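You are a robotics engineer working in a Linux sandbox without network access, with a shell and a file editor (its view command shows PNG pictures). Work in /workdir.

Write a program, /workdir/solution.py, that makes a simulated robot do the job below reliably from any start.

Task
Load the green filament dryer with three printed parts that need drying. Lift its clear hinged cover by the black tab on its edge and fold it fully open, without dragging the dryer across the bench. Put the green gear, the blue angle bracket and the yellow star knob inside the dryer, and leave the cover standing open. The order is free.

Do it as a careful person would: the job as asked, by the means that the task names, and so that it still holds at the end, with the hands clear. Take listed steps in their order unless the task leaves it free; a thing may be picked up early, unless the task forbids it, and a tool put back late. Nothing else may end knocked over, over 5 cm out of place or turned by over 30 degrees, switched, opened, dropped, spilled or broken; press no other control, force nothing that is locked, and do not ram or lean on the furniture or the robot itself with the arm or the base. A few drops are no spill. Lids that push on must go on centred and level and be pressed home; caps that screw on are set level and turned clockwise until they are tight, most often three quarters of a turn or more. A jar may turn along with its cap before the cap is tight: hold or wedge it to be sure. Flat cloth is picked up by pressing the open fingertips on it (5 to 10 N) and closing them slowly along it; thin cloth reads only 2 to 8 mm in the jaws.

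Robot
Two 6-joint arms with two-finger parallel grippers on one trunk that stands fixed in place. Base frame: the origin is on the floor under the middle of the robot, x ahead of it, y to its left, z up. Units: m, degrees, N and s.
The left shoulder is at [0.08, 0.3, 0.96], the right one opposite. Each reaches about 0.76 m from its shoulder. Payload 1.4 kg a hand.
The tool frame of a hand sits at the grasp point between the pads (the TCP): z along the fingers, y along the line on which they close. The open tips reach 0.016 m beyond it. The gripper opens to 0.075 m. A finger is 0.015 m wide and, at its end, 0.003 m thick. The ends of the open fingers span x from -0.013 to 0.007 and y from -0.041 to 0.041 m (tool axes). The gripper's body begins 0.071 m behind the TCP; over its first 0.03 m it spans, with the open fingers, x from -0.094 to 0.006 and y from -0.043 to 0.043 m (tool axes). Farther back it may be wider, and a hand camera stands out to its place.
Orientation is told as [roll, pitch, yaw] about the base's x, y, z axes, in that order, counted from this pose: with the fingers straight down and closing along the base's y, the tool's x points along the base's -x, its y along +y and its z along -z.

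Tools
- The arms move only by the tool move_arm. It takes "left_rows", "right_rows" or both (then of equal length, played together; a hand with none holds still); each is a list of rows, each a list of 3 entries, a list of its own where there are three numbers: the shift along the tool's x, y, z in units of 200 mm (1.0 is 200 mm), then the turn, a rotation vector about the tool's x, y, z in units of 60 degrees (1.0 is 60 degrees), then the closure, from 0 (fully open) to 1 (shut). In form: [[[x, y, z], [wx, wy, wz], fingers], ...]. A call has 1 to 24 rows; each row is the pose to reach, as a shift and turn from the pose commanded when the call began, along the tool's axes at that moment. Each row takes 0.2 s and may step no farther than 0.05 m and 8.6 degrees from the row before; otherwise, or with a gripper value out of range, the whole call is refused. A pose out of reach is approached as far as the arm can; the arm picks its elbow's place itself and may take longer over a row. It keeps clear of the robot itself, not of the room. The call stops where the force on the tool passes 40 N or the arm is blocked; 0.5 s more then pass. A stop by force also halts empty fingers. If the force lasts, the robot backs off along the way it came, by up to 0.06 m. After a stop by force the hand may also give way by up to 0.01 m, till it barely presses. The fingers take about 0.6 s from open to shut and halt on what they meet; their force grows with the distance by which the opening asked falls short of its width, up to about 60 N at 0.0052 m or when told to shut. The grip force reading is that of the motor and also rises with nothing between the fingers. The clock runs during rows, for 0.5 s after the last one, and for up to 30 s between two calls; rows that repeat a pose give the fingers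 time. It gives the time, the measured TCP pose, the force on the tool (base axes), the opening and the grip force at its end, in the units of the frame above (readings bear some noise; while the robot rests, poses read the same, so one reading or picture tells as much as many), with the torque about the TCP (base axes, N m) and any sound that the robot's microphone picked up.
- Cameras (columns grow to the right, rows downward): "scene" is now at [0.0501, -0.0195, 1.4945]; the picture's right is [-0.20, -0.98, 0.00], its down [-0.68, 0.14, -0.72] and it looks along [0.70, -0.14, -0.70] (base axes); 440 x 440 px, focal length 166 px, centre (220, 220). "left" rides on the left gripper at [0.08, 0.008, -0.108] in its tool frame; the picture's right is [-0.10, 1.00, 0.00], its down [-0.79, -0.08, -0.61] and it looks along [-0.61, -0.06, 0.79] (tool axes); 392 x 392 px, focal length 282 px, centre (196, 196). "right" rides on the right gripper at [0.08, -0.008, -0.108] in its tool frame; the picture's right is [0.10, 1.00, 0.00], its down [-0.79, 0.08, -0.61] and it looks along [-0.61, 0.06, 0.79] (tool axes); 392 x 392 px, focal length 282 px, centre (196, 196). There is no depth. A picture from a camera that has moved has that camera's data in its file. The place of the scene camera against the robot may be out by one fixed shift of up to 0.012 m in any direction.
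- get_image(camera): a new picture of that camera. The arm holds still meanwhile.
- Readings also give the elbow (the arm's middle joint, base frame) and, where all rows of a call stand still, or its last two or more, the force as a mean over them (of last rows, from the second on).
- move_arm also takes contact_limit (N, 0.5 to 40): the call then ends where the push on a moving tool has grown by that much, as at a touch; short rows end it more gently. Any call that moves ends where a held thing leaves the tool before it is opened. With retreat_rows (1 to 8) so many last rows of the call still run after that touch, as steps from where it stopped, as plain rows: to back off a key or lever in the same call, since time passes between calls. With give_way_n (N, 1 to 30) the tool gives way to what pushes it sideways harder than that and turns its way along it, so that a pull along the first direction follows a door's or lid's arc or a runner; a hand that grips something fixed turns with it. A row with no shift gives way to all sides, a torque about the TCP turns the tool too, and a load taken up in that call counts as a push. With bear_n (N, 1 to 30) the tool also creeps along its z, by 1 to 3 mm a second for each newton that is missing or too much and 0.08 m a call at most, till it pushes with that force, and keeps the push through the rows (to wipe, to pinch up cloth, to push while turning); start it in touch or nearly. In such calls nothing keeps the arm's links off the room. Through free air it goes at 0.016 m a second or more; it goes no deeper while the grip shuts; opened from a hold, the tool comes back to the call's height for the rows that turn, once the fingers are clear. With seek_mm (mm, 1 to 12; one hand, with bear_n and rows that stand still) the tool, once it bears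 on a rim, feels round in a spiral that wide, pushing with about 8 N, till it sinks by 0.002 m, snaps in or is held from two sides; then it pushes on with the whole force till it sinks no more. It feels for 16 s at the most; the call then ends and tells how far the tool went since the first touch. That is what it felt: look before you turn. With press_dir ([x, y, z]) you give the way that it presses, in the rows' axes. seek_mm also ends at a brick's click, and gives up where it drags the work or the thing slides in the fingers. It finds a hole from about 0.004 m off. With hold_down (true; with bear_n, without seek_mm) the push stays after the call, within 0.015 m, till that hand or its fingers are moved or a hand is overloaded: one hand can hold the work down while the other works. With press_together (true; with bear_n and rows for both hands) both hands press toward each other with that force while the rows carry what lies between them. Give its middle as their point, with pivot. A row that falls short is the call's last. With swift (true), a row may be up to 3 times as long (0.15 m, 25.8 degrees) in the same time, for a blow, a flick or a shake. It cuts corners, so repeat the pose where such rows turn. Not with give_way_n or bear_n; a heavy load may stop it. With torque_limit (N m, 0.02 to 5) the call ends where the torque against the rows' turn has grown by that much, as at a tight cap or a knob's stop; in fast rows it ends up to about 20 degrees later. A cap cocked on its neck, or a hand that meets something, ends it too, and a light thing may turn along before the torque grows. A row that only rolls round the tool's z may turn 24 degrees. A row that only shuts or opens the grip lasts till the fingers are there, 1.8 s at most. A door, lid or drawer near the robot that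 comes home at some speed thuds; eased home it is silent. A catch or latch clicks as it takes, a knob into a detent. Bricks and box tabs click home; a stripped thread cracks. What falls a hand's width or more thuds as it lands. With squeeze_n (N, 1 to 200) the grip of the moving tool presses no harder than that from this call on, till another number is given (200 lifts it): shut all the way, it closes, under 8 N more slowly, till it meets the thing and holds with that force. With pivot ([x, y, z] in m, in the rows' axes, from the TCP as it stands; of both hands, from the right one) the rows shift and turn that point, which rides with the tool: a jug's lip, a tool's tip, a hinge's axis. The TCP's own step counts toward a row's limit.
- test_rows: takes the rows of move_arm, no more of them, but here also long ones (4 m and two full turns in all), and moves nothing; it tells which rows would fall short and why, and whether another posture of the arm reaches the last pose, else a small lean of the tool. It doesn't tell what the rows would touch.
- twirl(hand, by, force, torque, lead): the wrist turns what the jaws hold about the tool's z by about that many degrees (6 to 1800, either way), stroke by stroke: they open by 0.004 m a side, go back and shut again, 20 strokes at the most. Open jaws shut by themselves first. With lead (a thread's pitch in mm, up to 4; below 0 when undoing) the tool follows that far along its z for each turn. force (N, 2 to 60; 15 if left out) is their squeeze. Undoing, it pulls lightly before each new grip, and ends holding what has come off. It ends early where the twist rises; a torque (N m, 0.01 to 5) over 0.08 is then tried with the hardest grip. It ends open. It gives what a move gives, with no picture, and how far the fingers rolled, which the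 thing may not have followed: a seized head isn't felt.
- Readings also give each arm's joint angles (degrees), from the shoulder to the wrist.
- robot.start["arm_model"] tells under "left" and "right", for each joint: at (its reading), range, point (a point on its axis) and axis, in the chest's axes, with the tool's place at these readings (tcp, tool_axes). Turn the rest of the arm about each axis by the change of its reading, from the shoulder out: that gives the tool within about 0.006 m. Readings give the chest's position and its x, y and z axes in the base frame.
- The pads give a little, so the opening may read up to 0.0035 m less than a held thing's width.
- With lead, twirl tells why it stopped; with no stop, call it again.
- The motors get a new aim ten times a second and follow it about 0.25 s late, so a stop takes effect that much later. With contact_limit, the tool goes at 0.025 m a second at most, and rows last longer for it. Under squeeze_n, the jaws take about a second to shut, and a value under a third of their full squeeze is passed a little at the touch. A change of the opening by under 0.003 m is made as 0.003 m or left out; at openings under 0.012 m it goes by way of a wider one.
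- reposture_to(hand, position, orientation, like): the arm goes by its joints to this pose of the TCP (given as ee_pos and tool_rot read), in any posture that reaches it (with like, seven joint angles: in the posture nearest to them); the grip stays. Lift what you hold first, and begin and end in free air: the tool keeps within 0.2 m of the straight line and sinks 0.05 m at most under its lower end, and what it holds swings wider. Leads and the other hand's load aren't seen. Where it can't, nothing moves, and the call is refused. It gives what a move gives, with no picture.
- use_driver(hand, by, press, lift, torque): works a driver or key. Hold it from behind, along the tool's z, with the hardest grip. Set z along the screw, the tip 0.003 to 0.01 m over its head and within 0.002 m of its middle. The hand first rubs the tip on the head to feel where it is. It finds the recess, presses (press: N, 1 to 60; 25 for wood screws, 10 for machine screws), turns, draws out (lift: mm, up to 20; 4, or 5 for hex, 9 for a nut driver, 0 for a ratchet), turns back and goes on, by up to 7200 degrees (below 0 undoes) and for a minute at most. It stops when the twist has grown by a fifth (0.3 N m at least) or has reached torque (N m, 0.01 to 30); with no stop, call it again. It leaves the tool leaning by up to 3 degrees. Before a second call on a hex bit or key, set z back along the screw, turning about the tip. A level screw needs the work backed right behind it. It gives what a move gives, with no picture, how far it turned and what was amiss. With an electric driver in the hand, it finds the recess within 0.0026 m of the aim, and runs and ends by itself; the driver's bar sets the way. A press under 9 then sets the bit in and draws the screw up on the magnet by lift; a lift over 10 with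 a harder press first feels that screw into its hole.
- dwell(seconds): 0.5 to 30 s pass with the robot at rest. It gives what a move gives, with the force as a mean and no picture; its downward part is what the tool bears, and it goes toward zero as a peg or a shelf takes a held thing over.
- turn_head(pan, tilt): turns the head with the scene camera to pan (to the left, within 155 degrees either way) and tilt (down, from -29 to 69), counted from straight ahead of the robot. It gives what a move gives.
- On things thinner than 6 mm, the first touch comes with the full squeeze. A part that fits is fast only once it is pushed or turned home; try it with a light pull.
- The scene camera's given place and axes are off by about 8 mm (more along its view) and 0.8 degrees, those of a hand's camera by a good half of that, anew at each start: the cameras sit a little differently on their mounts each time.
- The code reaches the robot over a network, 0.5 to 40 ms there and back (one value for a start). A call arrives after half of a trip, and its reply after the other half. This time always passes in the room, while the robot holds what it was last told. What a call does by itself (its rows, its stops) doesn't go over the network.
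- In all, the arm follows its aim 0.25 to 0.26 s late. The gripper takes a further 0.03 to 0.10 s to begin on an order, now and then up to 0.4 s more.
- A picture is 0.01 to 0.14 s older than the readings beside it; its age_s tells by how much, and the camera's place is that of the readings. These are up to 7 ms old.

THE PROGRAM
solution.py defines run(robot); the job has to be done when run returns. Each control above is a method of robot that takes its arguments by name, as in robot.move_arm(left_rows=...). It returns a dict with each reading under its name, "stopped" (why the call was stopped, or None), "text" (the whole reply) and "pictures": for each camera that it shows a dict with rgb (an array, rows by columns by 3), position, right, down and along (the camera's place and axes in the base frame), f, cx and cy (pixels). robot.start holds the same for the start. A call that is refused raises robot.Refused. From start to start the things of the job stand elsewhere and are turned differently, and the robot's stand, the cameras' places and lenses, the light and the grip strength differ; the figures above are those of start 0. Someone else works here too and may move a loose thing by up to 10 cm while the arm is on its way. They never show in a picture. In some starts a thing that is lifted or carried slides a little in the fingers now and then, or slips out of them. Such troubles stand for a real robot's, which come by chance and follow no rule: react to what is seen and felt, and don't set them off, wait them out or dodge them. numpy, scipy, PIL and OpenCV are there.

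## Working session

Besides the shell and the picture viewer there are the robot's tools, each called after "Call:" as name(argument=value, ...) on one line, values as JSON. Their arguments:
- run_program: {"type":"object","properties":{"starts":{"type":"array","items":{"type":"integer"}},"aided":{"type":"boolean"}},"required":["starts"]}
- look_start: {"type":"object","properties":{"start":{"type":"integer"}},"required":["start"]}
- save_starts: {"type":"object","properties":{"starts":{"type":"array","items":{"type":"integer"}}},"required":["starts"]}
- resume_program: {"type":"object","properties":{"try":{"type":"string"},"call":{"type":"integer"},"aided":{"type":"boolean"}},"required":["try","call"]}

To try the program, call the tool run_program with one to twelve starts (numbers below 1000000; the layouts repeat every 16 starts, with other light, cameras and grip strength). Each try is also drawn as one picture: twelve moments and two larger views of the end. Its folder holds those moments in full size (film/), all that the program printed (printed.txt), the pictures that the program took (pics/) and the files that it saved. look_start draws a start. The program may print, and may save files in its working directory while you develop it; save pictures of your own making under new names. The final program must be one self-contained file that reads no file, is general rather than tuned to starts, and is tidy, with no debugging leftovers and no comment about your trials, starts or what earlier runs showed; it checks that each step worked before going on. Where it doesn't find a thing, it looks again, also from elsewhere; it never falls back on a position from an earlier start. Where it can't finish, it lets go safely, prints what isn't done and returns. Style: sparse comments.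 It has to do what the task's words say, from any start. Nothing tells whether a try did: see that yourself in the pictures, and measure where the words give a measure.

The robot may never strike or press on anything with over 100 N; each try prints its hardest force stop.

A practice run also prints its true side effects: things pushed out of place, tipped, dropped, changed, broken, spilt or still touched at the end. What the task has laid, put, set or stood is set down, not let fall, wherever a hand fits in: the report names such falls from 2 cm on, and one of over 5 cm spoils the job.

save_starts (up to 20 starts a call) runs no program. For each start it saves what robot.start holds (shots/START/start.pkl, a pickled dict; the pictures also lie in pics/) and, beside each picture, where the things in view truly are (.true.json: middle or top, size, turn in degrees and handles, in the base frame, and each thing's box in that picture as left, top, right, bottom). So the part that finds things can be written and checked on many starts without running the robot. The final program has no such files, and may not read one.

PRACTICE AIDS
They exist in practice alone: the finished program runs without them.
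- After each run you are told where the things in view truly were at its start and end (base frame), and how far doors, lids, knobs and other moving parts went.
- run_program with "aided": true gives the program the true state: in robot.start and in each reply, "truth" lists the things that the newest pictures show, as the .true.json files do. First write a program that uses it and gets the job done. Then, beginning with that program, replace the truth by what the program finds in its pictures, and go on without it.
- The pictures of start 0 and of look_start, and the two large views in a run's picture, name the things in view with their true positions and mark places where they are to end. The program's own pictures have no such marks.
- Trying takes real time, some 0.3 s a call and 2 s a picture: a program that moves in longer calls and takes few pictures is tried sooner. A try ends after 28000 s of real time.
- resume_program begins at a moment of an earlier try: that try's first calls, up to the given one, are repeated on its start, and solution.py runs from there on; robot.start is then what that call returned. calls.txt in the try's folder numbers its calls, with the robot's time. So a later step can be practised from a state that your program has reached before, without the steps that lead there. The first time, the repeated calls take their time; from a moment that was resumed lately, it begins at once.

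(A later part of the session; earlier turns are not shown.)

Call:
run_program(starts=[0], aided=true)

```text
start 0: the program ran to its end; ended at 25 s after 28 calls; force stops 0; side effects: none; picture: runs/003_start0/film.png
truly, at the start (base frame, m): filament dryer lid middle [0.57, 0.0, 0.955], turned to -0.0 degrees (shut 0.0, open 98.0); plastic gear middle [0.36, -0.196, 0.858], turned 153.0 degrees; filament dryer well top [0.575, 0.0, 0.88], turned -90.0 degrees; plastic bracket middle [0.495, 0.16, 0.868], turned 10.0 degrees; yellow knob middle [0.559, 0.177, 0.867], turned -5.0 degrees; filament dryer middle [0.553, 0.0, 0.885], turned -90.0 degrees; plywood blank middle [0.404, -0.31, 0.853], turned -91.0 degrees; plywood blank middle [0.404, -0.422, 0.853], turned -87.0 degrees; filament spool middle [0.469, 0.405, 0.882], turned 157.0 degrees; filament dryer heat dial middle [0.391, -0.084, 0.878], turned to 0.0 degrees (shut 0.0, open 120.0); plywood blank middle [0.404, -0.534, 0.853], turned -93.0 degrees; laser engraver lid middle [0.707, -0.41, 0.987], turned to 0.0 degrees (shut 0.0, open 88.0)
truly, at the end (base frame, m): filament dryer lid middle [0.57, 0.0, 0.955], turned to -0.0 degrees (shut 0.0, open 98.0); plastic gear middle [0.36, -0.196, 0.858], turned 153.0 degrees; filament dryer well top [0.574, 0.0, 0.88], turned -90.0 degrees; plastic bracket middle [0.495, 0.16, 0.868], turned 10.0 degrees; filament dryer middle [0.552, 0.0, 0.885], turned -90.0 degrees; filament dryer switch middle [0.393, 0.089, 0.882], turned to -7.0 degrees (shut -7.0, open 7.0); filament dryer heat dial middle [0.391, -0.085, 0.878], turned to 0.0 degrees (shut 0.0, open 120.0); plywood blank middle [0.404, -0.31, 0.853], turned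 -91.0 degrees; filament spool middle [0.469, 0.405, 0.882], turned 157.0 degrees; plywood blank middle [0.404, -0.422, 0.853], turned -87.0 degrees
truly, parts that move: filament dryer lid turns from 0 (shut) to 98 (open) degrees: -0 at the start, -0 to -0 on the way, -0 at the end; filament dryer heat dial turns from 0 (shut) to 120 (open) degrees: 0 at the start, 0 to 0 on the way, 0 at the end; laser engraver lid turns from 0 (shut) to 88 (open) degrees: 0 at the start, 0 to 0 on the way, 0 at the end; filament dryer switch turns from -7 (shut) to 7 (open) degrees: -7 at the start, -7 to -7 on the way, -7 at the end; filament printer bed slides from -85 (shut) to 15 (open) mm: 0 at the start, 0 to 0 on the way, 0 at the end; laser engraver switch turns from -7 (shut) to 7 (open) degrees: -7 at the start, -7 to -7 on the way, -7 at the end
hest position: [-0.0001, -0.0, 0.9599]
chest axes: [[1.0, 0.0, 0.0], [0.0, 1.0, 0.0], [0.0, 0.0, 1.0]]
head pan, tilt: [-11.4, 44.2]
dict_keys(['stopped', 'text', 'clock', 'left_ee_pos', 'left_tool_rot', 'left_wrist_force', 'left_moment', 'left_finger_gap', 'left_grasp_force', 'left_joint angles', 'left_elbow', 'left hand out of reach, approached as far as the arm can', 'right_ee_pos', 'right_tool_rot', 'right_wrist_force', 'right_moment', 'right_finger_gap', 'right_grasp_force', 'right_joint angles', 'right_elbow', "left joints allow a turn about the tool's z of", 'chest position', 'chest axes', 'head pan, tilt', 'truth', 'pictures'])
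right t 3.1 cmd [ 0.3  -0.3   1.05] err mm [ -1.   -2.1 -17.3] deg [-0.1  0.1  0.1] F [-2.2, -0.2, -2.1] gap 0.075 None []
taken
dict_keys(['stopped', 'text', 'taken', 'truth', 'pictures'])
left t 4.8 cmd [0.4  0.12 1.05] err mm [ -4.4   1.1 -14.7] deg [ 0.   0.2 -0.4] F [-5.0, 4.1, -4.7] gap 0.075 None []
left t 6.2 cmd [0.4  0.   1.02] err mm [ -0.2  -0.3 -10.8] deg [-0.9 -0.3 -0.1] F [1.0, -1.3, 2.7] gap 0.075 None []
left t 7.1 cmd [0.39  0.    0.975] err mm [  0.4   0.3 -21.4] deg [0.2 0.9 0.1] F [4.0, -5.9, 1.4] gap 0.075 None []
left t 8.1 cmd [0.33 0.   0.96] err mm [ -0.1  -0.4 -21. ] deg [ 0.7  0.7 -0.4] F [3.0, -6.3, -0.2] gap 0.075 None []
left t 9.4 cmd [0.36 0.1  1.05] err mm [ -0.6   1.6 -15.9] deg [-0.2 -0.4  0.1] F [-4.9, 3.7, -5.4] gap 0.075 None []
left t 11.1 cmd [0.5  0.19 1.  ] err mm [ -0.9   1.2 -17.5] deg [ 0.4 -0.8  0.2] F [-11.5, 3.6, -5.7] gap 0.075 None []
left t 12.0 cmd [0.5  0.19 0.94] err mm [ -0.5  -0.6 -21.3] deg [0.4 0.4 0.1] F [11.0, -3.4, 1.6] gap 0.075 None []
left t 13.1 cmd [0.5  0.19 1.05] err mm [  0.5   0.3 -65.8] deg [ 0.  -1.2  0.2] F [-9.8, 2.5, -5.1] gap 0.075 None []
left t 14.7 cmd [0.35 0.1  1.05] err mm [  3.2  -4.  -75.2] deg [ 0.6 -0.1 -0.6] F [-2.1, 0.6, -2.4] gap 0.075 None []
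right t 16.4 cmd [ 0.36  -0.196  0.92 ] err mm [  2.   -1.4 -13.2] deg [ 0.1 -1.   0.3] F [-2.7, -1.7, 1.4] gap 0.075 None []
right t 18.1 cmd [ 0.3  -0.25  1.08] err mm [ 10.2  11.  -50.5] deg [-0.3  0.4  0. ] F [0.3, 0.6, -1.1] gap 0.075 None []
right t 21.3 cmd [ 0.32 -0.1   1.12] err mm [ 10.9   7.4 -42.5] deg [-0.2 -0.6 -0.6] F [3.7, 0.7, 4.4] gap 0.075 None []
left t 23.8 cmd [0.35 0.1  1.08] err mm [  0.9   0.5 -74.6] deg [ 0.1 -0.4  0.3] F [0.6, 0.7, -0.6] gap 0.075 None []
left t 25.0 cmd [0.35 0.1  1.08] err mm [ -0.2   0.9 -74.8] deg [ 0.  -0.3  0.1] F [1.8, -0.1, -0.6] gap 0.0 None []
```

```bash
cd /workdir; ls runs/003_start0 runs/003_start0/pics; head -30 runs/003_start0/printed.txt; cat runs/003_start0/calls.txt | cut -c1-200 | head -12
cat > mont.py <<'E'
import sys
from PIL import Image, ImageDraw
def mont(files,out,cols=4,size=None):
    ims=[Image.open(f).convert('RGB') for f in files]
    s=size or max(i.size[0] for i in ims)
    W=Image.new('RGB',(cols*s,((len(ims)+cols-1)//cols)*s))
    for k,(im,f) in enumerate(zip(ims,files)):
        im=im.resize((s,int(s*im.size[1]/im.size[0])),Image.BICUBIC); ImageDraw.Draw(im).text((2,2),'/'.join(f.split('/')[-3:])[-34:],fill=(255,0,255))
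        W.paste(im,((k%cols)*s,(k//cols)*s))
    W.save(out)
if __name__=='__main__':
    mont(sys.argv[4:],sys.argv[1],int(sys.argv[2]),int(sys.argv[3]))
E
python3 mont.py pics/m.png 4 480 $(ls runs/003_start0/pics/*.png | tail -12)
```

```text
runs/003_start0:
a.pkl
b.pkl
c.pkl
calls.txt
d.pkl
e.pkl
f.pkl
film
film.png
g.pkl
h.pkl
i.pkl
j.pkl
k.pkl
pics
printed.txt
s0.pkl
solution.py

runs/003_start0/pics:
000_left.json
000_left.png
000_right.json
000_right.png
000_scene.json
000_scene.png
003_scene.json
003_scene.png
005_left.json
005_left.png
007_left.json
007_left.png
009_left.json
009_left.png
011_left.json
011_left.png
015_left.json
015_left.png
017_left.json
017_left.png
022_right.json
022_right.png
026_right.json
026_right.png
028_right.json
028_right.png
030_right.json
030_right.png
031_left.json
031_left.png
left t 1.6 cmd [0.3  0.3  1.05] err mm [ -1.5   1.  -17.6] deg [-0.   0.5 -0.1] F [-0.9, 1.3, -2.6] gap 0.075 None []
clock: 1.6
left_ee_pos: [0.2985, 0.301, 1.0324]
left_tool_rot: [0.5, 0.2, 0.0]
left_wrist_force: [-0.9, 1.3, -2.6]
left_moment: [0.02, -0.04, -0.02]
left_finger_gap: 0.075
left_grasp_force: 0.0
left_joint angles: [0.2, 3.5, 0.0, 89.0, 87.7, 90.5, 0.2]
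left_elbow: [0.0959, 0.3, 1.2239]
left hand out of reach, approached as far as the arm can: row 5 (row 5: joint 4 at its end (1 is at the shoulder); short by 0.017 m and 0.0 degrees)
right_ee_pos: [0.3062, -0.3022, 0.8842]
right_tool_rot: [-0.5, -0.2, 0.0]
right_wrist_force: [-0.4, 0.0, 0.1]
right_moment: [0.03, 0.0, 0.0]
right_finger_gap: 0.075
right_grasp_force: 0.2
right_joint angles: [-0.2, 8.0, 0.0, 118.4, 53.5, 90.5, -0.2]
right_elbow: [0.1172, -0.2999, 1.221]
left joints allow a turn about the tool's z of: [110.0, -110.0]
chest position: [-0.0001, -0.0, 0.9599]
chest axes: [[1.0, 0.0, 0.0], [0.0, 1.0, 0.0], [0.0, 0.0, 1.0]]
head pan, tilt: [-11.4, 44.2]
dict_keys(['stopped', 'text', 'clock', 'left_ee_pos', 'left_tool_rot', 'left_wrist_force', 'left_moment', 'left_finger_gap', 'left_grasp_force', 'left_joint angles', 'left_elbow', 'left hand out of reach, approached as far as the arm can', 'right_ee_pos', 'right_tool_rot', 'right_wrist_force', 'right_moment', 'right_finger_gap', 'right_grasp_force', 'right_joint angles', 'right_elbow', "left joints allow a turn about the tool's z of", 'chest position', 'chest axes', 'head pan, tilt', 'truth', 'pictures'])
right t 3.1 cmd [ 0.3  -0.3   1.05] err mm [ -1.   -2.1 -17.3] deg [-0.1  0.1  0.1] F [-2.2, -0.2, -2.1] gap 0.075 None []
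taken
dict_keys(['stopped', 'text', 'taken', 'truth', 'pictures'])
left t 4.8 cmd [0.4  0.12 1.05] err mm [ -4.4   1.1 -14.7] deg [ 0.   0.2 -0.4] F [-5.0, 4.1, -4.7] gap 0.075 None []
left t 6.2 cmd [0.4  0.   1.02] err mm [ -0.2  -0.3 -10.8] deg [-0.9 -0.3 -0.1] F [1.0, -1.3, 2.7] gap 0.075 None []
left t 7.1 cmd [0.39  0.    0.975] err mm [  0.4   0.3 -21.4] deg [0.2 0.9 0.1] F [4.0, -5.9, 1.4] gap 0.075 None []
1 1.6 s move_arm
2 3.1 s move_arm
3 3.1 s get_image
4 4.8 s move_arm
5 4.8 s get_image
6 6.2 s move_arm
7 6.2 s get_image
8 7.1 s move_arm
9 7.2 s get_image
10 8.1 s move_arm
11 8.1 s get_image
12 9.4 s move_arm
```

View /workdir/pics/m.png

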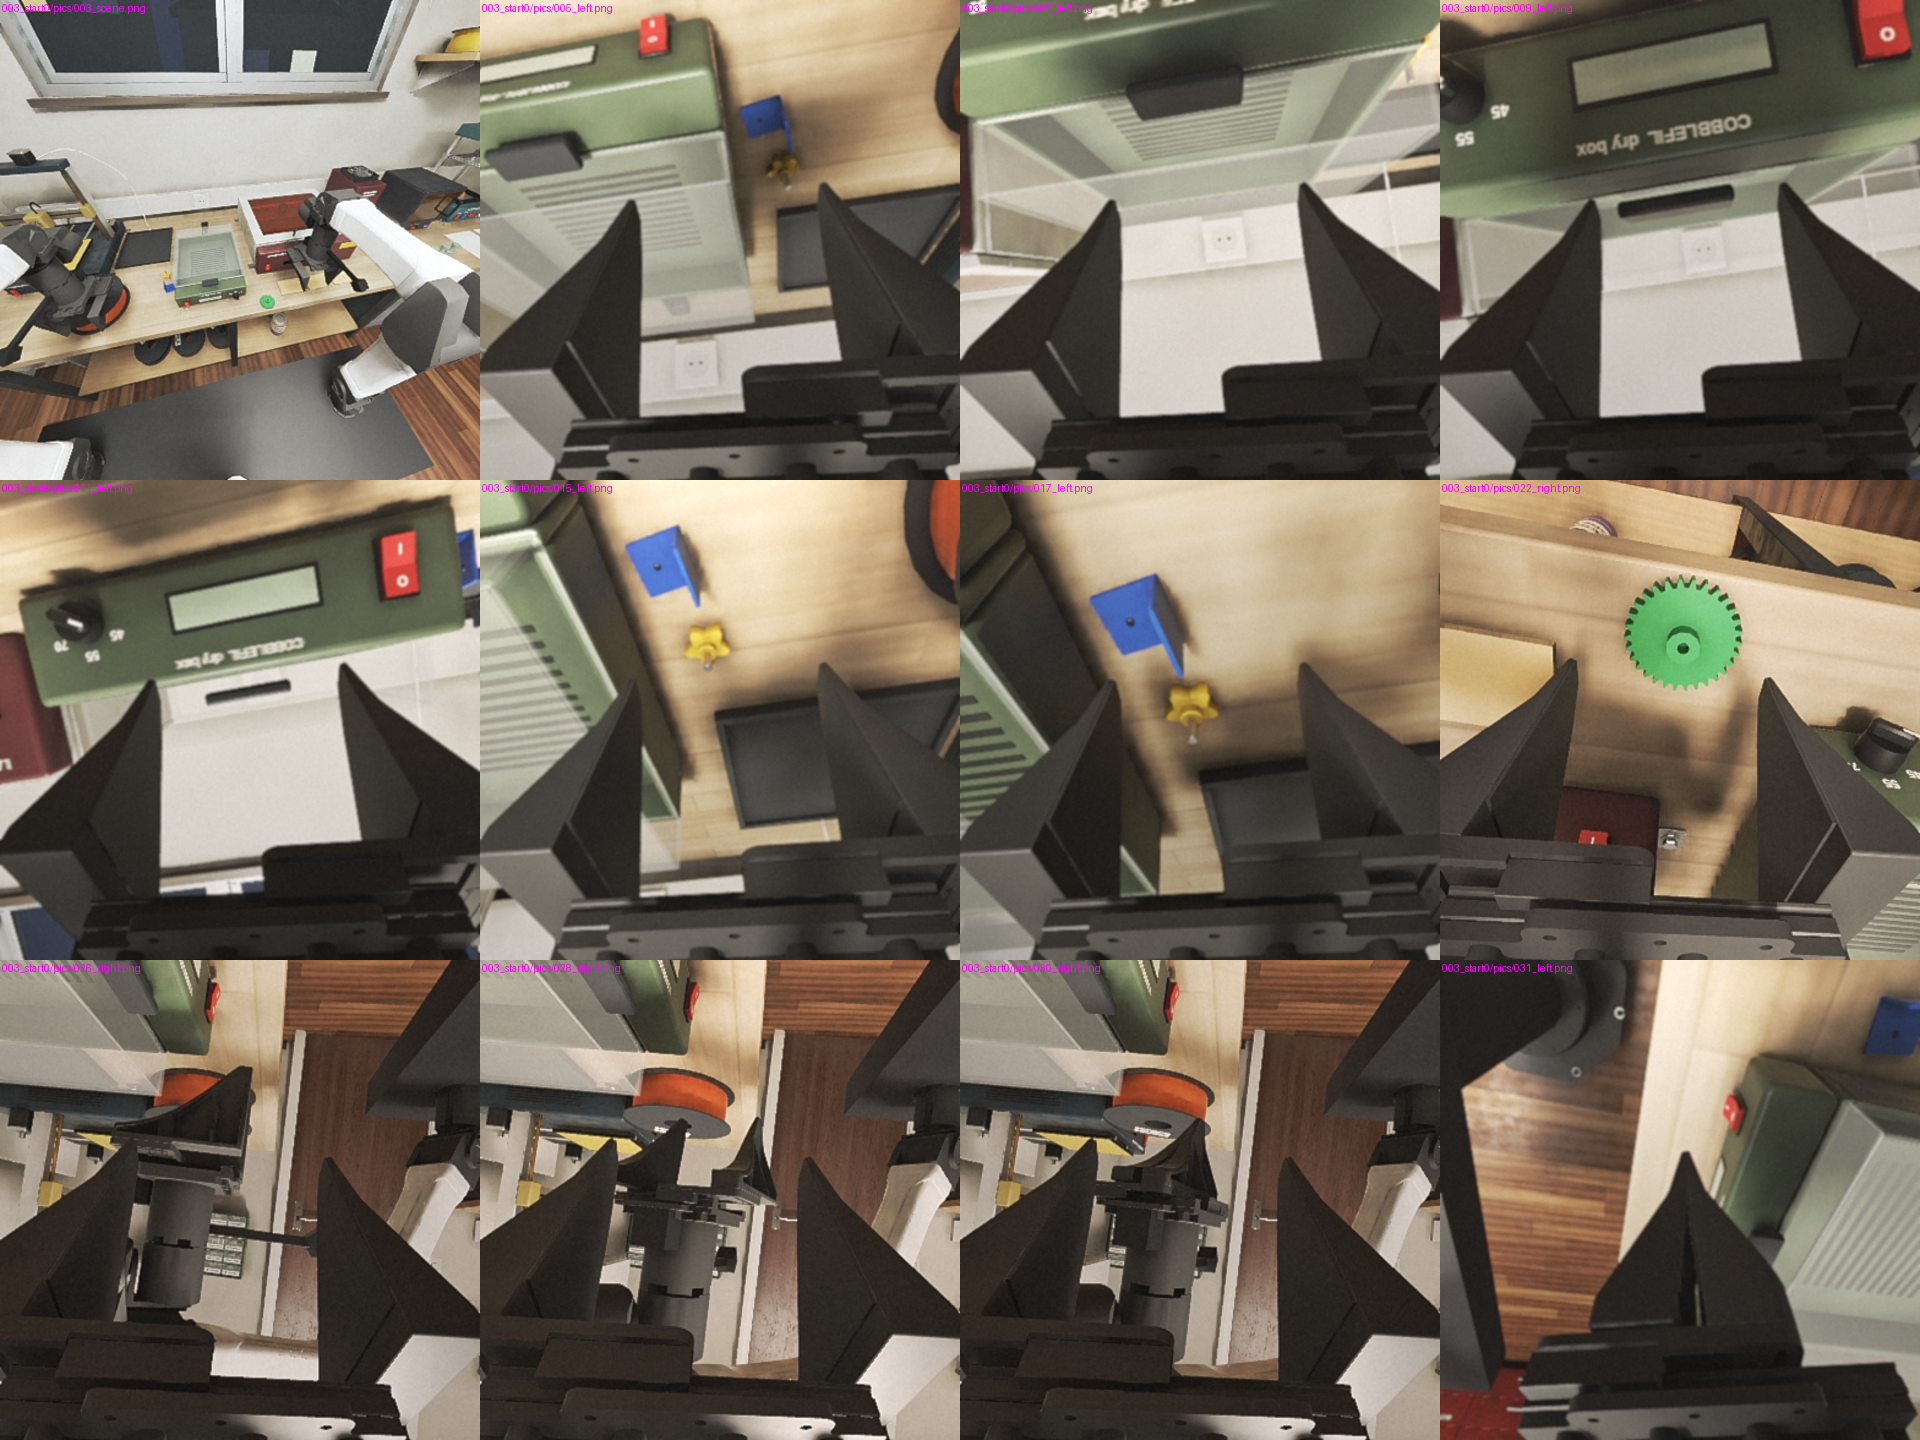

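```bash
cd /workdir; cat > vis.py <<'E'
import numpy as np, cv2, pickle, json
np.set_printoptions(precision=4,suppress=True,linewidth=200)
def camR(p): return np.array([p['right'],p['down'],p['along']],float)
def proj(p,X):
    q=(np.atleast_2d(X)-p['position'])@camR(p).T
    return np.c_[p['cx']+p['f']*q[:,0]/q[:,2],p['cy']+p['f']*q[:,1]/q[:,2]]
def box(lo,hi):
    c=np.array([[x,y,z] for x in(lo[0],hi[0]) for y in(lo[1],hi[1]) for z in(lo[2],hi[2])])
    return [(c[a],c[b]) for a in range(8) for b in range(a) if bin(a^b).count('1')==1]
def draw(p,segs,k=2,col=(255,0,255),im=None):
    if im is None: im=cv2.resize(p['rgb'],None,fx=k,fy=k,interpolation=cv2.INTER_CUBIC)
    for a,b in segs:
        X=np.linspace(a,b,20); z=(X-p['position'])@np.array(p['along']); X=X[z>0.02]
        if len(X)>1: cv2.polylines(im,[(proj(p,X)*k*16).astype(np.int32)],False,col,1,cv2.LINE_AA,4)
    return im
def save(ims,f,cols=2):
    h=max(i.shape[0] for i in ims); w=max(i.shape[1] for i in ims)
    W=np.zeros((h*((len(ims)+cols-1)//cols),w*cols,3),np.uint8)
    for k,i in enumerate(ims): W[(k//cols)*h:(k//cols)*h+i.shape[0],(k%cols)*w:(k%cols)*w+i.shape[1]]=i
    cv2.imwrite(f,W[...,::-1])
def load(f):
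    r=pickle.load(open(f,'rb')); return list(r['pictures'].values())[0],r
E
python3 -c "
from vis import *
ims=[]
for n in 'abcd':
    p,r=load(f'runs/003_start0/{n}.pkl')
    S=box((0.4,-.125,.85),(.706,.125,.92))+box((.416,-.03,.93),(.444,.03,.938))+box((.444,-.125,.921),(.706,.125,.989))
    ims.append(draw(p,S))
print(r['truth'])
save(ims,'pics/m.png')
"
```

```text
[{'name': 'filament dryer lid', 'centre': [0.57, 0.0, 0.955], 'handles': [[0.43, 0.0, 0.934]], 'moves': 'turns', 'axis': [0.0, 1.0, 0.0], 'pivot': [0.706, 0.0, 0.921], 'now': -0.0, 'shut_open': [0.0, 98.0]}, {'name': 'plastic gear', 'centre': [0.36, -0.196, 0.858], 'size': [0.056, 0.056, 0.016], 'yaw': 153.0, 'tilt': 0, 'foot_top_z': [0.85, 0.866]}, {'name': 'filament dryer well', 'top': [0.575, 0.0, 0.88], 'size': [0.224, 0.236], 'yaw': -90.0}, {'name': 'plastic bracket', 'centre': [0.495, 0.16, 0.868], 'size': [0.036, 0.036, 0.036], 'yaw': 10.0, 'tilt': 0, 'foot_top_z': [0.85, 0.886]}, {'name': 'yellow knob', 'centre': [0.559, 0.177, 0.867], 'size': [0.034, 0.035, 0.035], 'yaw': -5.0, 'tilt': 0, 'foot_top_z': [0.85, 0.885]}, {'name': 'filament dryer', 'centre': [0.553, 0.0, 0.885], 'size': [0.25, 0.305, 0.07], 'yaw': -90.0, 'tilt': 0, 'foot_top_z': [0.85, 0.92]}, {'name': 'filament dryer switch', 'centre': [0.394, 0.09, 0.882], 'handles': [[0.391, 0.09, 0.872]], 'moves': 'turns', 'axis': [0.0, -1.0, 0.0], 'pivot': [0.396, 0.09, 0.882], 'now': -7.0, 'shut_open': [-7.0, 7.0]}, {'name': 'filament dryer heat dial', 'centre': [0.391, -0.084, 0.878], 'handles': [[0.386, -0.084, 0.878]], 'moves': 'turns', 'axis': [1.0, 0.0, 0.0], 'pivot': [0.4, -0.084, 0.878], 'now': 0.0, 'shut_open': [0.0, 120.0]}, {'name': 'plywood blank', 'centre': [0.404, -0.31, 0.853], 'size': [0.1, 0.06, 0.006], 'yaw': -91.0, 'tilt': 0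, 'foot_top_z': [0.85, 0.856]}, {'name': 'plywood blank', 'centre': [0.404, -0.422, 0.853], 'size': [0.1, 0.06, 0.006], 'yaw': -87.0, 'tilt': 0, 'foot_top_z': [0.85, 0.856]}, {'name': 'plywood blank', 'centre': [0.404, -0.534, 0.853], 'size': [0.1, 0.06, 0.006], 'yaw': -93.0, 'tilt': 0, 'foot_top_z': [0.85, 0.856]}, {'name': 'laser engraver lid', 'centre': [0.707, -0.41, 0.987], 'handles': [[0.544, -0.41, 1.023]], 'moves': 'turns', 'axis': [0.0, 1.0, 0.0], 'pivot': [0.89, -0.41, 0.981], 'now': 0.0, 'shut_open': [0.0, 88.0]}, {'name': 'filament spool', 'centre': [0.469, 0.405, 0.882], 'size': [0.196, 0.196, 0.064], 'yaw': 157.0, 'tilt': 0, 'foot_top_z': [0.85, 0.914]}]
```

View /workdir/pics/m.png

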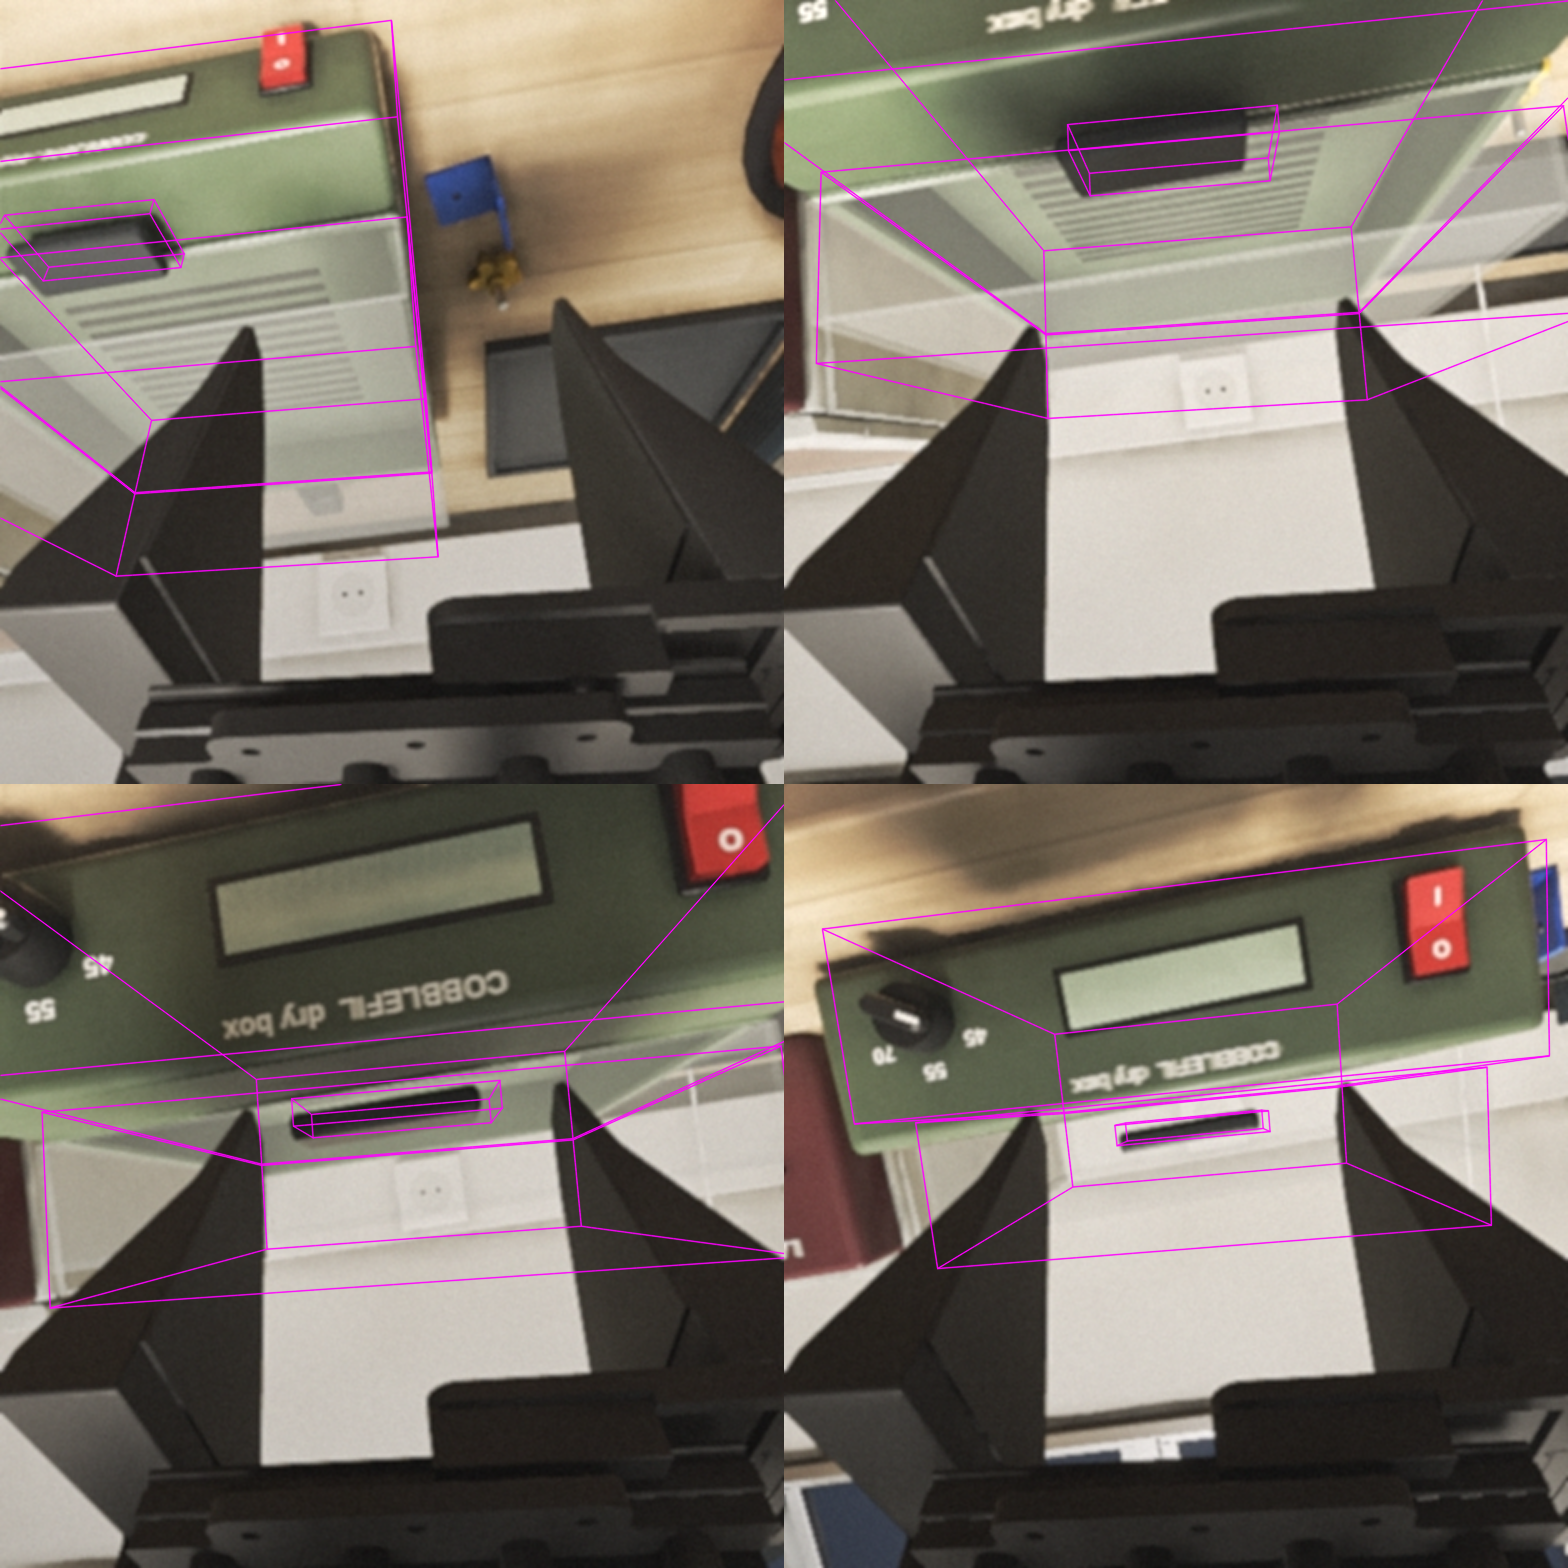

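```bash
cd /workdir; cat > lib0.py <<'E'
import numpy as np, pickle, cv2
from scipy.spatial.transform import Rotation as Rot
np.set_printoptions(precision=4,suppress=True,linewidth=200)
R0=np.diag([-1.,1,-1])
def rpy(r,p,y): return Rot.from_euler('xyz',[r,p,y],degrees=True).as_matrix()@R0
def tool(phi,yaw,roll=0): return rpy(0,-phi,yaw)@Rot.from_euler('z',roll,degrees=True).as_matrix()
def T(r,n):
    return next((t for t in r['truth'] if t['name']==n),None)
class H:
    def __init__(s,robot,side):
        s.r=robot; s.side=side; s.last=robot.start; s.c=0.0
        s.cp,s.cR=s.pose()
    def pose(s): return np.array(s.last[s.side+'_ee_pos']),rpy(*s.last[s.side+'_tool_rot'])
    def path(s,poses,c=None,**kw):
        if c is not None: s.c=c
        for i in range(0,len(poses),24):
            ch=poses[i:i+24]
            rows=[[list(s.cR.T@(p-s.cp)/0.2),list(Rot.from_matrix(s.cR.T@R).as_rotvec(degrees=True)/60),s.c] for p,R in ch]
            s.last=s.r.move_arm(**{s.side+'_rows':rows},**kw)
            s.cp,s.cR=ch[-1]
            p,R=s.pose()
            oor=[v for k,v in s.last.items() if 'out of reach' in k]
            print(s.side[0],s.last['clock'],s.cp.round(3),'e',((p-s.cp)*1000).round(1),Rot.from_matrix(R@s.cR.T).as_rotvec(degrees=True).round(1),'F',s.last[s.side+'_wrist_force'],'gap',s.last[s.side+'_finger_gap'],s.last[s.side+'_grasp_force'],s.last['stopped'] or '',oor or '',s.last.get('sound',''))
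            if s.last['stopped'] or oor:
                s.cp,s.cR=p,R; break
        return s.last
    def go(s,p,R=None,c=None,step=0.035,**kw):
        p=np.array(p,float); R=s.cR if R is None else R
        w=Rot.from_matrix(s.cR.T@R).as_rotvec()
        n=int(max(1,np.ceil(np.linalg.norm(p-s.cp)/step),np.ceil(np.degrees(np.linalg.norm(w))/7.5)))
        return s.path([(s.cp+(p-s.cp)*k/n,s.cR@Rot.from_rotvec(w*k/n).as_matrix()) for k in range(1,n+1)],c,**kw)
    def pic(s,name,cam=None):
        r=s.r.get_image(camera=cam or s.side)
        r['state']={k:v for k,v in s.last.items() if k not in('pictures','truth','text')}
        pickle.dump(r,open(name+'.pkl','wb'))
        return r
E
cat > e2.py <<'E'
def run(robot):
    L,Rr=H(robot,'left'),H(robot,'right')
    lid=T(robot.start,'filament dryer lid'); piv=np.array(lid['pivot']); h=np.array(lid['handles'][0])
    yaw=np.degrees(np.arctan2(piv[1]-h[1],piv[0]-h[0])); Z=Rot.from_euler('z',yaw,degrees=True).as_matrix()
    G=np.array([-0.003,0,0.008])
    def at(th,phi,back=0,up=0):
        R=tool(phi,yaw)
        return piv+Z@(Rot.from_euler('y',th,degrees=True).apply([-0.279,0,0.014])+[-back,0,up])-R@G,R
    L.go(L.cp+[0,0,0.1]); Rr.go(Rr.cp+[0,0,0.1])
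    L.go(*at(0,60,0.08,0.04)); L.pic('a')
    L.go(*at(0,60,0.04,0.01)); L.pic('b')
    L.go(*at(0,60,0.0,0.003),step=0.01); L.pic('c')
    L.path([(L.cp,L.cR)]*6,c=1,squeeze_n=8); L.pic('d')
    print(L.last['text'])
    for t0 in range(0,90,10):
        L.path([at(t,60+0.55*t) for t in np.linspace(t0,t0+10,6)[1:]])
        r=L.pic('t%02d'%t0); r=L.pic('s%02d'%t0,'scene'); print('   lid',t0+10,T(r,'filament dryer lid')['now'],T(r,'filament dryer')['centre'])
        if t0==70: break
    L.path([(L.cp,L.cR)]*3,c=0); print(L.last['text'])
    for k in range(3):
        r=L.pic('o%d'%k,'scene'); print('   lid',T(r,'filament dryer lid')['now']); robot.dwell(seconds=0.5)
    L.go(L.cp+[-0.1,0,-0.03]); L.pic('e')
    L.go([0.45,0.05,1.05],tool(30,0)); L.pic('f')
    L.go([0.52,0.0,1.0],tool(10,0)); L.pic('g'); L.pic('h','scene')
E
cat lib0.py e2.py > solution.py
```

```text
(no output)
```

Call:
run_program(starts=[0], aided=true)

```text
start 0: the program ran to its end; ended at 34 s after 48 calls; force stops 0; side effects: none; picture: runs/004_start0/film.png
truly, at the start (base frame, m): filament dryer lid middle [0.57, 0.0, 0.955], turned to -0.0 degrees (shut 0.0, open 98.0); plastic gear middle [0.36, -0.196, 0.858], turned 153.0 degrees; filament dryer well top [0.575, 0.0, 0.88], turned -90.0 degrees; plastic bracket middle [0.495, 0.16, 0.868], turned 10.0 degrees; yellow knob middle [0.559, 0.177, 0.867], turned -5.0 degrees; filament dryer middle [0.553, 0.0, 0.885], turned -90.0 degrees; plywood blank middle [0.404, -0.31, 0.853], turned -91.0 degrees; plywood blank middle [0.404, -0.422, 0.853], turned -87.0 degrees; filament spool middle [0.469, 0.405, 0.882], turned 157.0 degrees; filament dryer heat dial middle [0.391, -0.084, 0.878], turned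 to 0.0 degrees (shut 0.0, open 120.0); plywood blank middle [0.404, -0.534, 0.853], turned -93.0 degrees; laser engraver lid middle [0.707, -0.41, 0.987], turned to 0.0 degrees (shut 0.0, open 88.0)
truly, at the end (base frame, m): filament dryer lid middle [0.567, 0.004, 0.955], turned to -0.0 degrees (shut 0.0, open 98.0); plastic gear middle [0.36, -0.196, 0.858], turned 153.0 degrees; filament dryer well top [0.572, 0.004, 0.88], turned -92.0 degrees; plastic bracket middle [0.495, 0.16, 0.868], turned 10.0 degrees; yellow knob middle [0.559, 0.177, 0.867], turned -5.0 degrees; filament dryer middle [0.549, 0.004, 0.885], turned -92.0 degrees; plywood blank middle [0.404, -0.31, 0.853], turned -91.0 degrees; plywood blank middle [0.404, -0.422, 0.853], turned -87.0 degrees; laser engraver switch middle [0.478, -0.23, 0.905], turned to -7.0 degrees (shut -7.0, open 7.0); filament dryer heat dial middle [0.385, -0.075, 0.878], turned to 0.0 degrees (shut 0.0, open 120.0); plywood blank middle [0.404, -0.534, 0.853], turned -93.0 degrees; filament dryer cord middle [0.747, 0.003, 0.88]; filament dryer plug middle [0.819, 0.0, 0.871], turned -89.0 degrees; filament spool middle [0.469, 0.405, 0.882], turned 157.0 degrees; laser engraver lid middle [0.707, -0.41, 0.987], turned to 0.0 degrees (shut 0.0, open 88.0)
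truly, parts that move: filament dryer lid turns from 0 (shut) to 98 (open) degrees: -0 at the start, -0 to 0.1 on the way, -0 at the end; filament dryer heat dial turns from 0 (shut) to 120 (open) degrees: 0 at the start, 0 to 0 on the way, 0 at the end; laser engraver lid turns from 0 (shut) to 88 (open) degrees: 0 at the start, 0 to 0 on the way, 0 at the end; filament dryer switch turns from -7 (shut) to 7 (open) degrees: -7 at the start, -7 to -7 on the way, -7 at the end; laser engraver switch turns from -7 (shut) to 7 (open) degrees: -7 at the start, -7 to -7 on the way, -7 at the end
6] gap 0.057 10.7   
   lid 10 0.1 [0.552, 0.001, 0.885]
l 14.9 [0.44  0.    1.029] e [-2.1 -0.9 -1.6] [-0.1  0.3 -0.4] F [0.2, -0.6, -2.1] gap 0.029 0.1 stopped in row 5 (left hand): the held thing left the tool; the commanded pose is now the measured one  
   lid 20 -0.0 [0.549, 0.004, 0.885]
l 16.6 [0.463 0.    1.072] e [-2.7 -1.6 -1.1] [-0. -0.  0.] F [-4.2, 5.9, -2.8] gap 0.0 11.9   
   lid 30 -0.0 [0.549, 0.004, 0.885]
l 18.1 [0.493 0.    1.109] e [-3.5  1.7  0.5] [ 0.2  0.1 -0. ] F [-4.1, 3.1, -1.3] gap 0.0 11.5   
   lid 40 -0.0 [0.549, 0.004, 0.885]
l 19.8 [0.529 0.    1.141] e [-3.2 -0.4  1.2] [-0.3 -0.1  0.2] F [-6.7, 5.7, -2.1] gap 0.0 11.9   
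   lid 50 -0.0 [0.549, 0.004, 0.885]
l 21.4 [0.571 0.    1.166] e [-3.4  1.1  0.6] [-0.3  0.4  0.3] F [-5.1, 4.2, -1.5] gap 0.0 12.0   
   lid 60 -0.0 [0.549, 0.004, 0.885]
l 22.9 [0.616 0.    1.184] e [-4.   1.3  0.2] [-0.4  0.3  0.1] F [-7.1, 4.3, -2.3] gap 0.0 11.9   
   lid 70 -0.0 [0.549, 0.004, 0.885]
l 24.5 [0.664 0.    1.193] e [-3.8  0.6  4.3] [-0.6 -0.1  0.3] F [-8.7, 6.1, -3.5] gap 0.0 11.3   
   lid 80 -0.0 [0.549, 0.004, 0.885]
l 26.1 [0.664 0.    1.193] e [-2.8  0.2  5.5] [-0.5 -0.4  0. ] F [-0.7, 0.3, 0.1] gap 0.0745 0.0   
clock: 26.1
left_ee_pos: [0.6615, 0.0002, 1.1988]
left_tool_rot: [-178.0, -75.6, 178.1]
left_wrist_force: [-0.7, 0.3, 0.1]
left_mean force: [-1.89, 0.7, 0.1]
left_moment: [0.03, 0.04, 0.05]
left_finger_gap: 0.0745
left_grasp_force: 0.0
left_joint angles: [34.9, 43.6, 0.0, 54.0, -25.0, 123.8, -9.3]
left_elbow: [0.226, 0.1839, 1.151]
right_ee_pos: [0.3041, -0.3031, 0.9795]
right_tool_rot: [-0.5, 0.6, -0.1]
right_wrist_force: [0.1, 0.0, -0.5]
right_mean force: [0.24, 0.04, 0.04]
right_moment: [0.0, -0.01, -0.02]
right_finger_gap: 0.075
right_grasp_force: 0.0
right_joint angles: [-0.3, 4.0, 0.0, 100.7, 75.9, 90.5, -0.3]
right_elbow: [0.098, -0.3, 1.223]
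left joints allow a turn about the tool's z of: [100.0, -120.0]
chest position: [-0.0001, -0.0, 0.9599]
chest axes: [[1.0, 0.0, 0.0], [0.0, 1.0, 0.0], [0.0, 0.0, 1.0]]
head pan, tilt: [-11.4, 44.2]
   lid -0.0
   lid -0.0
   lid -0.0
l 30.3 [0.564 0.    1.163] e [ 1.8 -3.5 -3.3] [ 0.1  0.2 -0.1] F [7.4, -6.0, 1.6] gap 0.0745 0.0   
l 32.9 [0.45 0.05 1.05] e [-1.5 -0.8  3.8] [ 0.  -1.   0.1] F [-8.8, 5.8, -6.8] gap 0.0745 0.1   
l 33.6 [ 0.52 -0.    1.  ] e [-49.4  34.1  44.8] [ -1.5 -18.1   0.1] F [-6.6, 5.1, -5.8] gap 0.0745 0.0  ['row 1 (row 1: joint 4 at its end (1 is at the shoulder); short by 0.011 m and 2.0 degrees)']
```

```bash
cd /workdir; head -40 runs/004_start0/printed.txt | grep -E '^[lr] |gap|force'; python3 mont.py pics/m.png 4 480 $(ls runs/004_start0/pics/*_left.png | head -9 | tail -8)
```

```text
l 1.2 [0.306 0.303 0.985] e [-1.2  0.4 -3.9] [-0.   0.9  0. ] F [-0.4, 0.4, -3.2] gap 0.075 0.0   
r 2.3 [ 0.306 -0.302  0.984] e [-2.6 -0.9 -5.4] [ 0.   0.9 -0.1] F [-0.1, 0.4, -3.2] gap 0.075 0.0   
l 4.6 [0.339 0.    0.976] e [-2.6  2.6 -0.4] [ 0.3  0.6 -0.2] F [-1.5, 7.0, -1.8] gap 0.075 0.0   
l 5.5 [0.379 0.    0.946] e [ 0.3 -1.9  6.3] [-0.4 -0.5  0.2] F [-2.0, -1.5, 2.5] gap 0.075 0.0   
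l 7.1 [0.419 0.    0.939] e [-4.2  1.3  1.2] [ 0.2 -0.   0. ] F [-4.1, 4.7, 0.3] gap 0.075 0.0   
l 10.2 [0.419 0.    0.939] e [-2.9 -3.1  1.8] [-0.9 -0.  -0.5] F [-2.8, 0.7, -1.1] gap 0.0565 6.9   
left_wrist_force: [-2.8, 0.7, -1.1]
left_mean force: [-2.41, 1.56, 0.29]
left_finger_gap: 0.0565
left_grasp_force: 6.9
right_wrist_force: [0.5, -0.4, -1.6]
right_mean force: [0.34, 0.12, -1.95]
right_finger_gap: 0.075
right_grasp_force: 0.1
l 11.8 [0.425 0.    0.984] e [ -8.8  -1.6 -38.3] [ 1.8  5.  -2.1] F [3.1, -3.5, -11.6] gap 0.057 10.7   
l 14.9 [0.44  0.    1.029] e [-2.1 -0.9 -1.6] [-0.1  0.3 -0.4] F [0.2, -0.6, -2.1] gap 0.029 0.1 stopped in row 5 (left hand): the held thing left the tool; the commanded pose is now the measured one  
l 16.6 [0.463 0.    1.072] e [-2.7 -1.6 -1.1] [-0. -0.  0.] F [-4.2, 5.9, -2.8] gap 0.0 11.9   
l 18.1 [0.493 0.    1.109] e [-3.5  1.7  0.5] [ 0.2  0.1 -0. ] F [-4.1, 3.1, -1.3] gap 0.0 11.5   
l 19.8 [0.529 0.    1.141] e [-3.2 -0.4  1.2] [-0.3 -0.1  0.2] F [-6.7, 5.7, -2.1] gap 0.0 11.9   
l 21.4 [0.571 0.    1.166] e [-3.4  1.1  0.6] [-0.3  0.4  0.3] F [-5.1, 4.2, -1.5] gap 0.0 12.0   
```

View /workdir/pics/m.png

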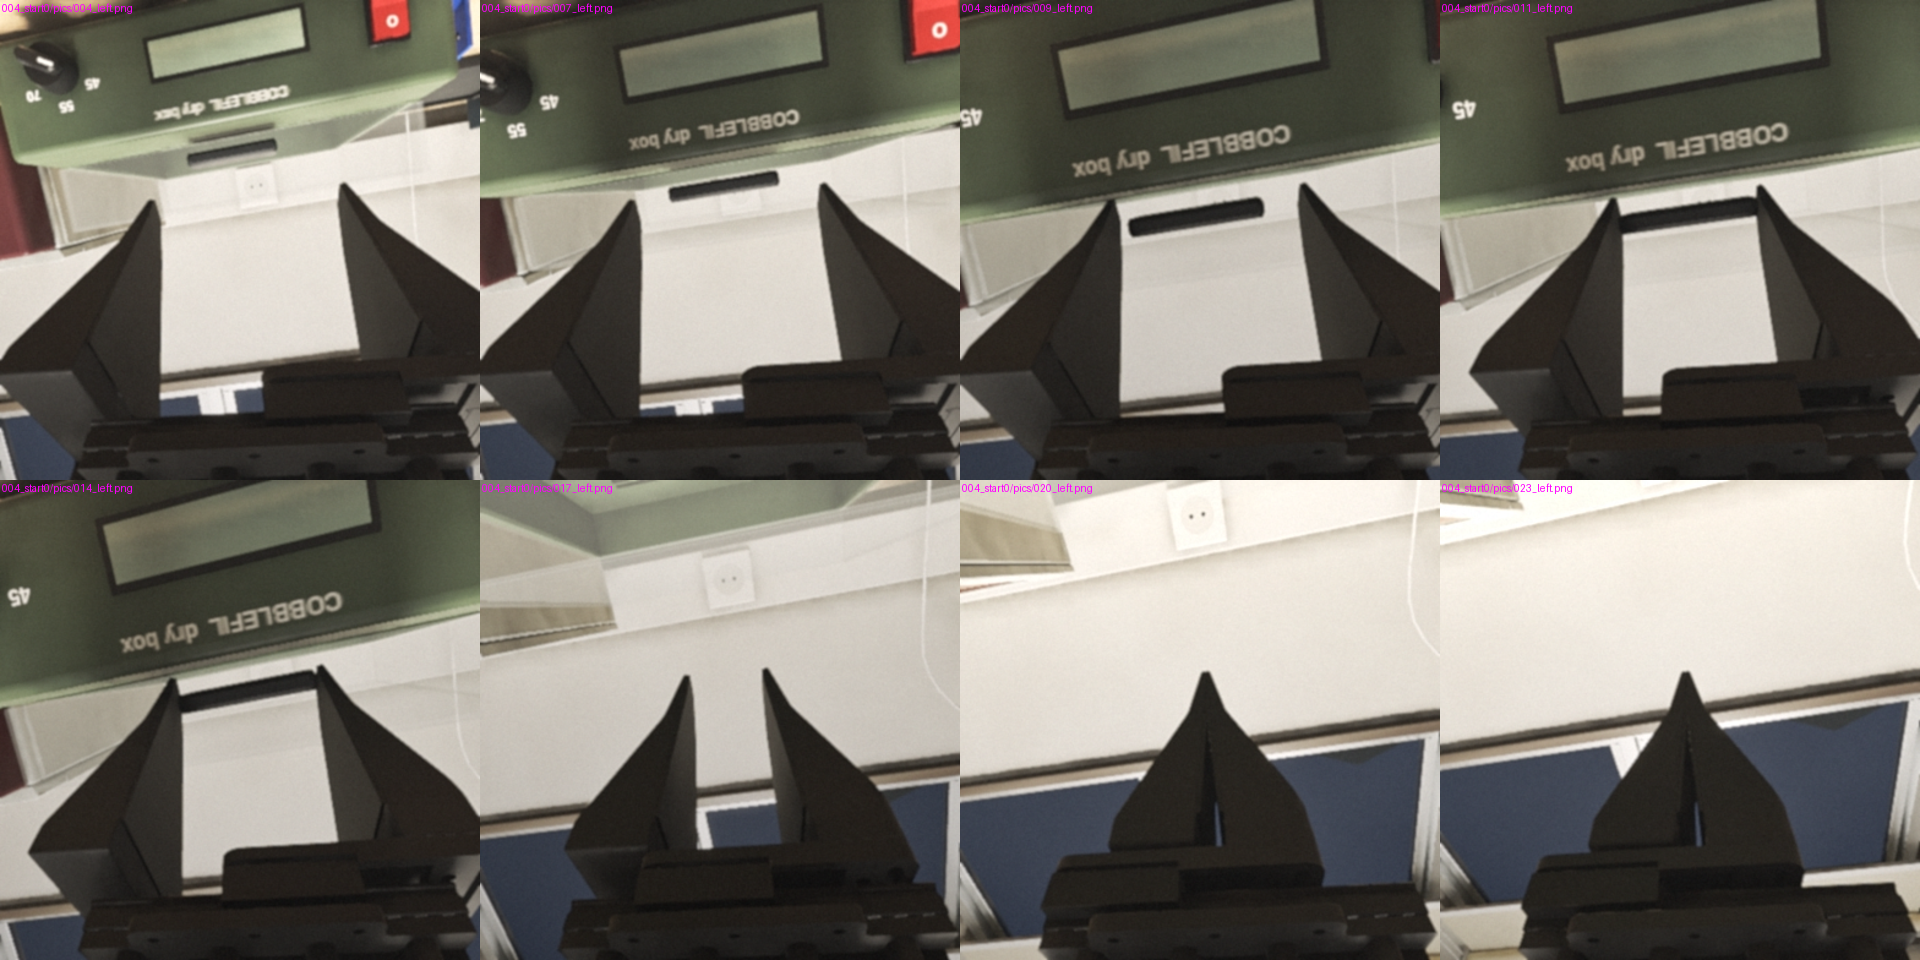

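```bash
cd /workdir; cat > e2.py <<'E'
def run(robot):
    L,Rr=H(robot,'left'),H(robot,'right')
    lid=T(robot.start,'filament dryer lid'); piv=np.array(lid['pivot']); h=np.array(lid['handles'][0])
    yaw=np.degrees(np.arctan2(piv[1]-h[1],piv[0]-h[0])); Z=Rot.from_euler('z',yaw,degrees=True).as_matrix()
    G=np.array([-0.003,0,0.008])
    def at(th,phi,back=0,up=0):
        R=tool(phi,yaw)
        return piv+Z@(Rot.from_euler('y',th,degrees=True).apply([-0.279,0,0.014])+[-back,0,up])-R@G,R
    L.go(L.cp+[0,0,0.1]); Rr.go(Rr.cp+[0,0,0.1])
    L.go(*at(0,60,0.08,0.04)); L.pic('a')
    L.go(*at(0,60,0.04,0.01))
    L.go(*at(0,60,-0.004,0.001),step=0.01); L.pic('c')
    L.path([(L.cp,L.cR)]*2,c=1,squeeze_n=35); L.pic('d')
    t0=0
    for t1 in (3,6,9,12,15,18,22,30,40,50,60,70,80):
        L.path([at(t,60+0.55*t) for t in np.linspace(t0,t1,6)[1:]]); t0=t1
        r=L.pic('s%02d'%t0,'scene'); d=T(r,'filament dryer'); print('   lid',t0,T(r,'filament dryer lid')['now'],d['centre'],d['yaw'],d['tilt'],L.last['left_moment'],[l for l in L.last['text'].split('\n') if 'sound' in l or 'hear' in l])
        if L.last['stopped']: break
    L.pic('t')
    L.path([(L.cp,L.cR)]*3,c=0)
    for k in range(2):
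        r=L.pic('o%d'%k,'scene'); print('   lid',T(r,'filament dryer lid')['now']); robot.dwell(seconds=0.5)
    L.go(L.cp+[-0.1,0,-0.03]); L.pic('e')
    L.go([0.45,0.05,1.0],tool(30,0)); L.pic('f'); L.pic('h','scene')
E
cat lib0.py e2.py > solution.py
```

```text
(no output)
```

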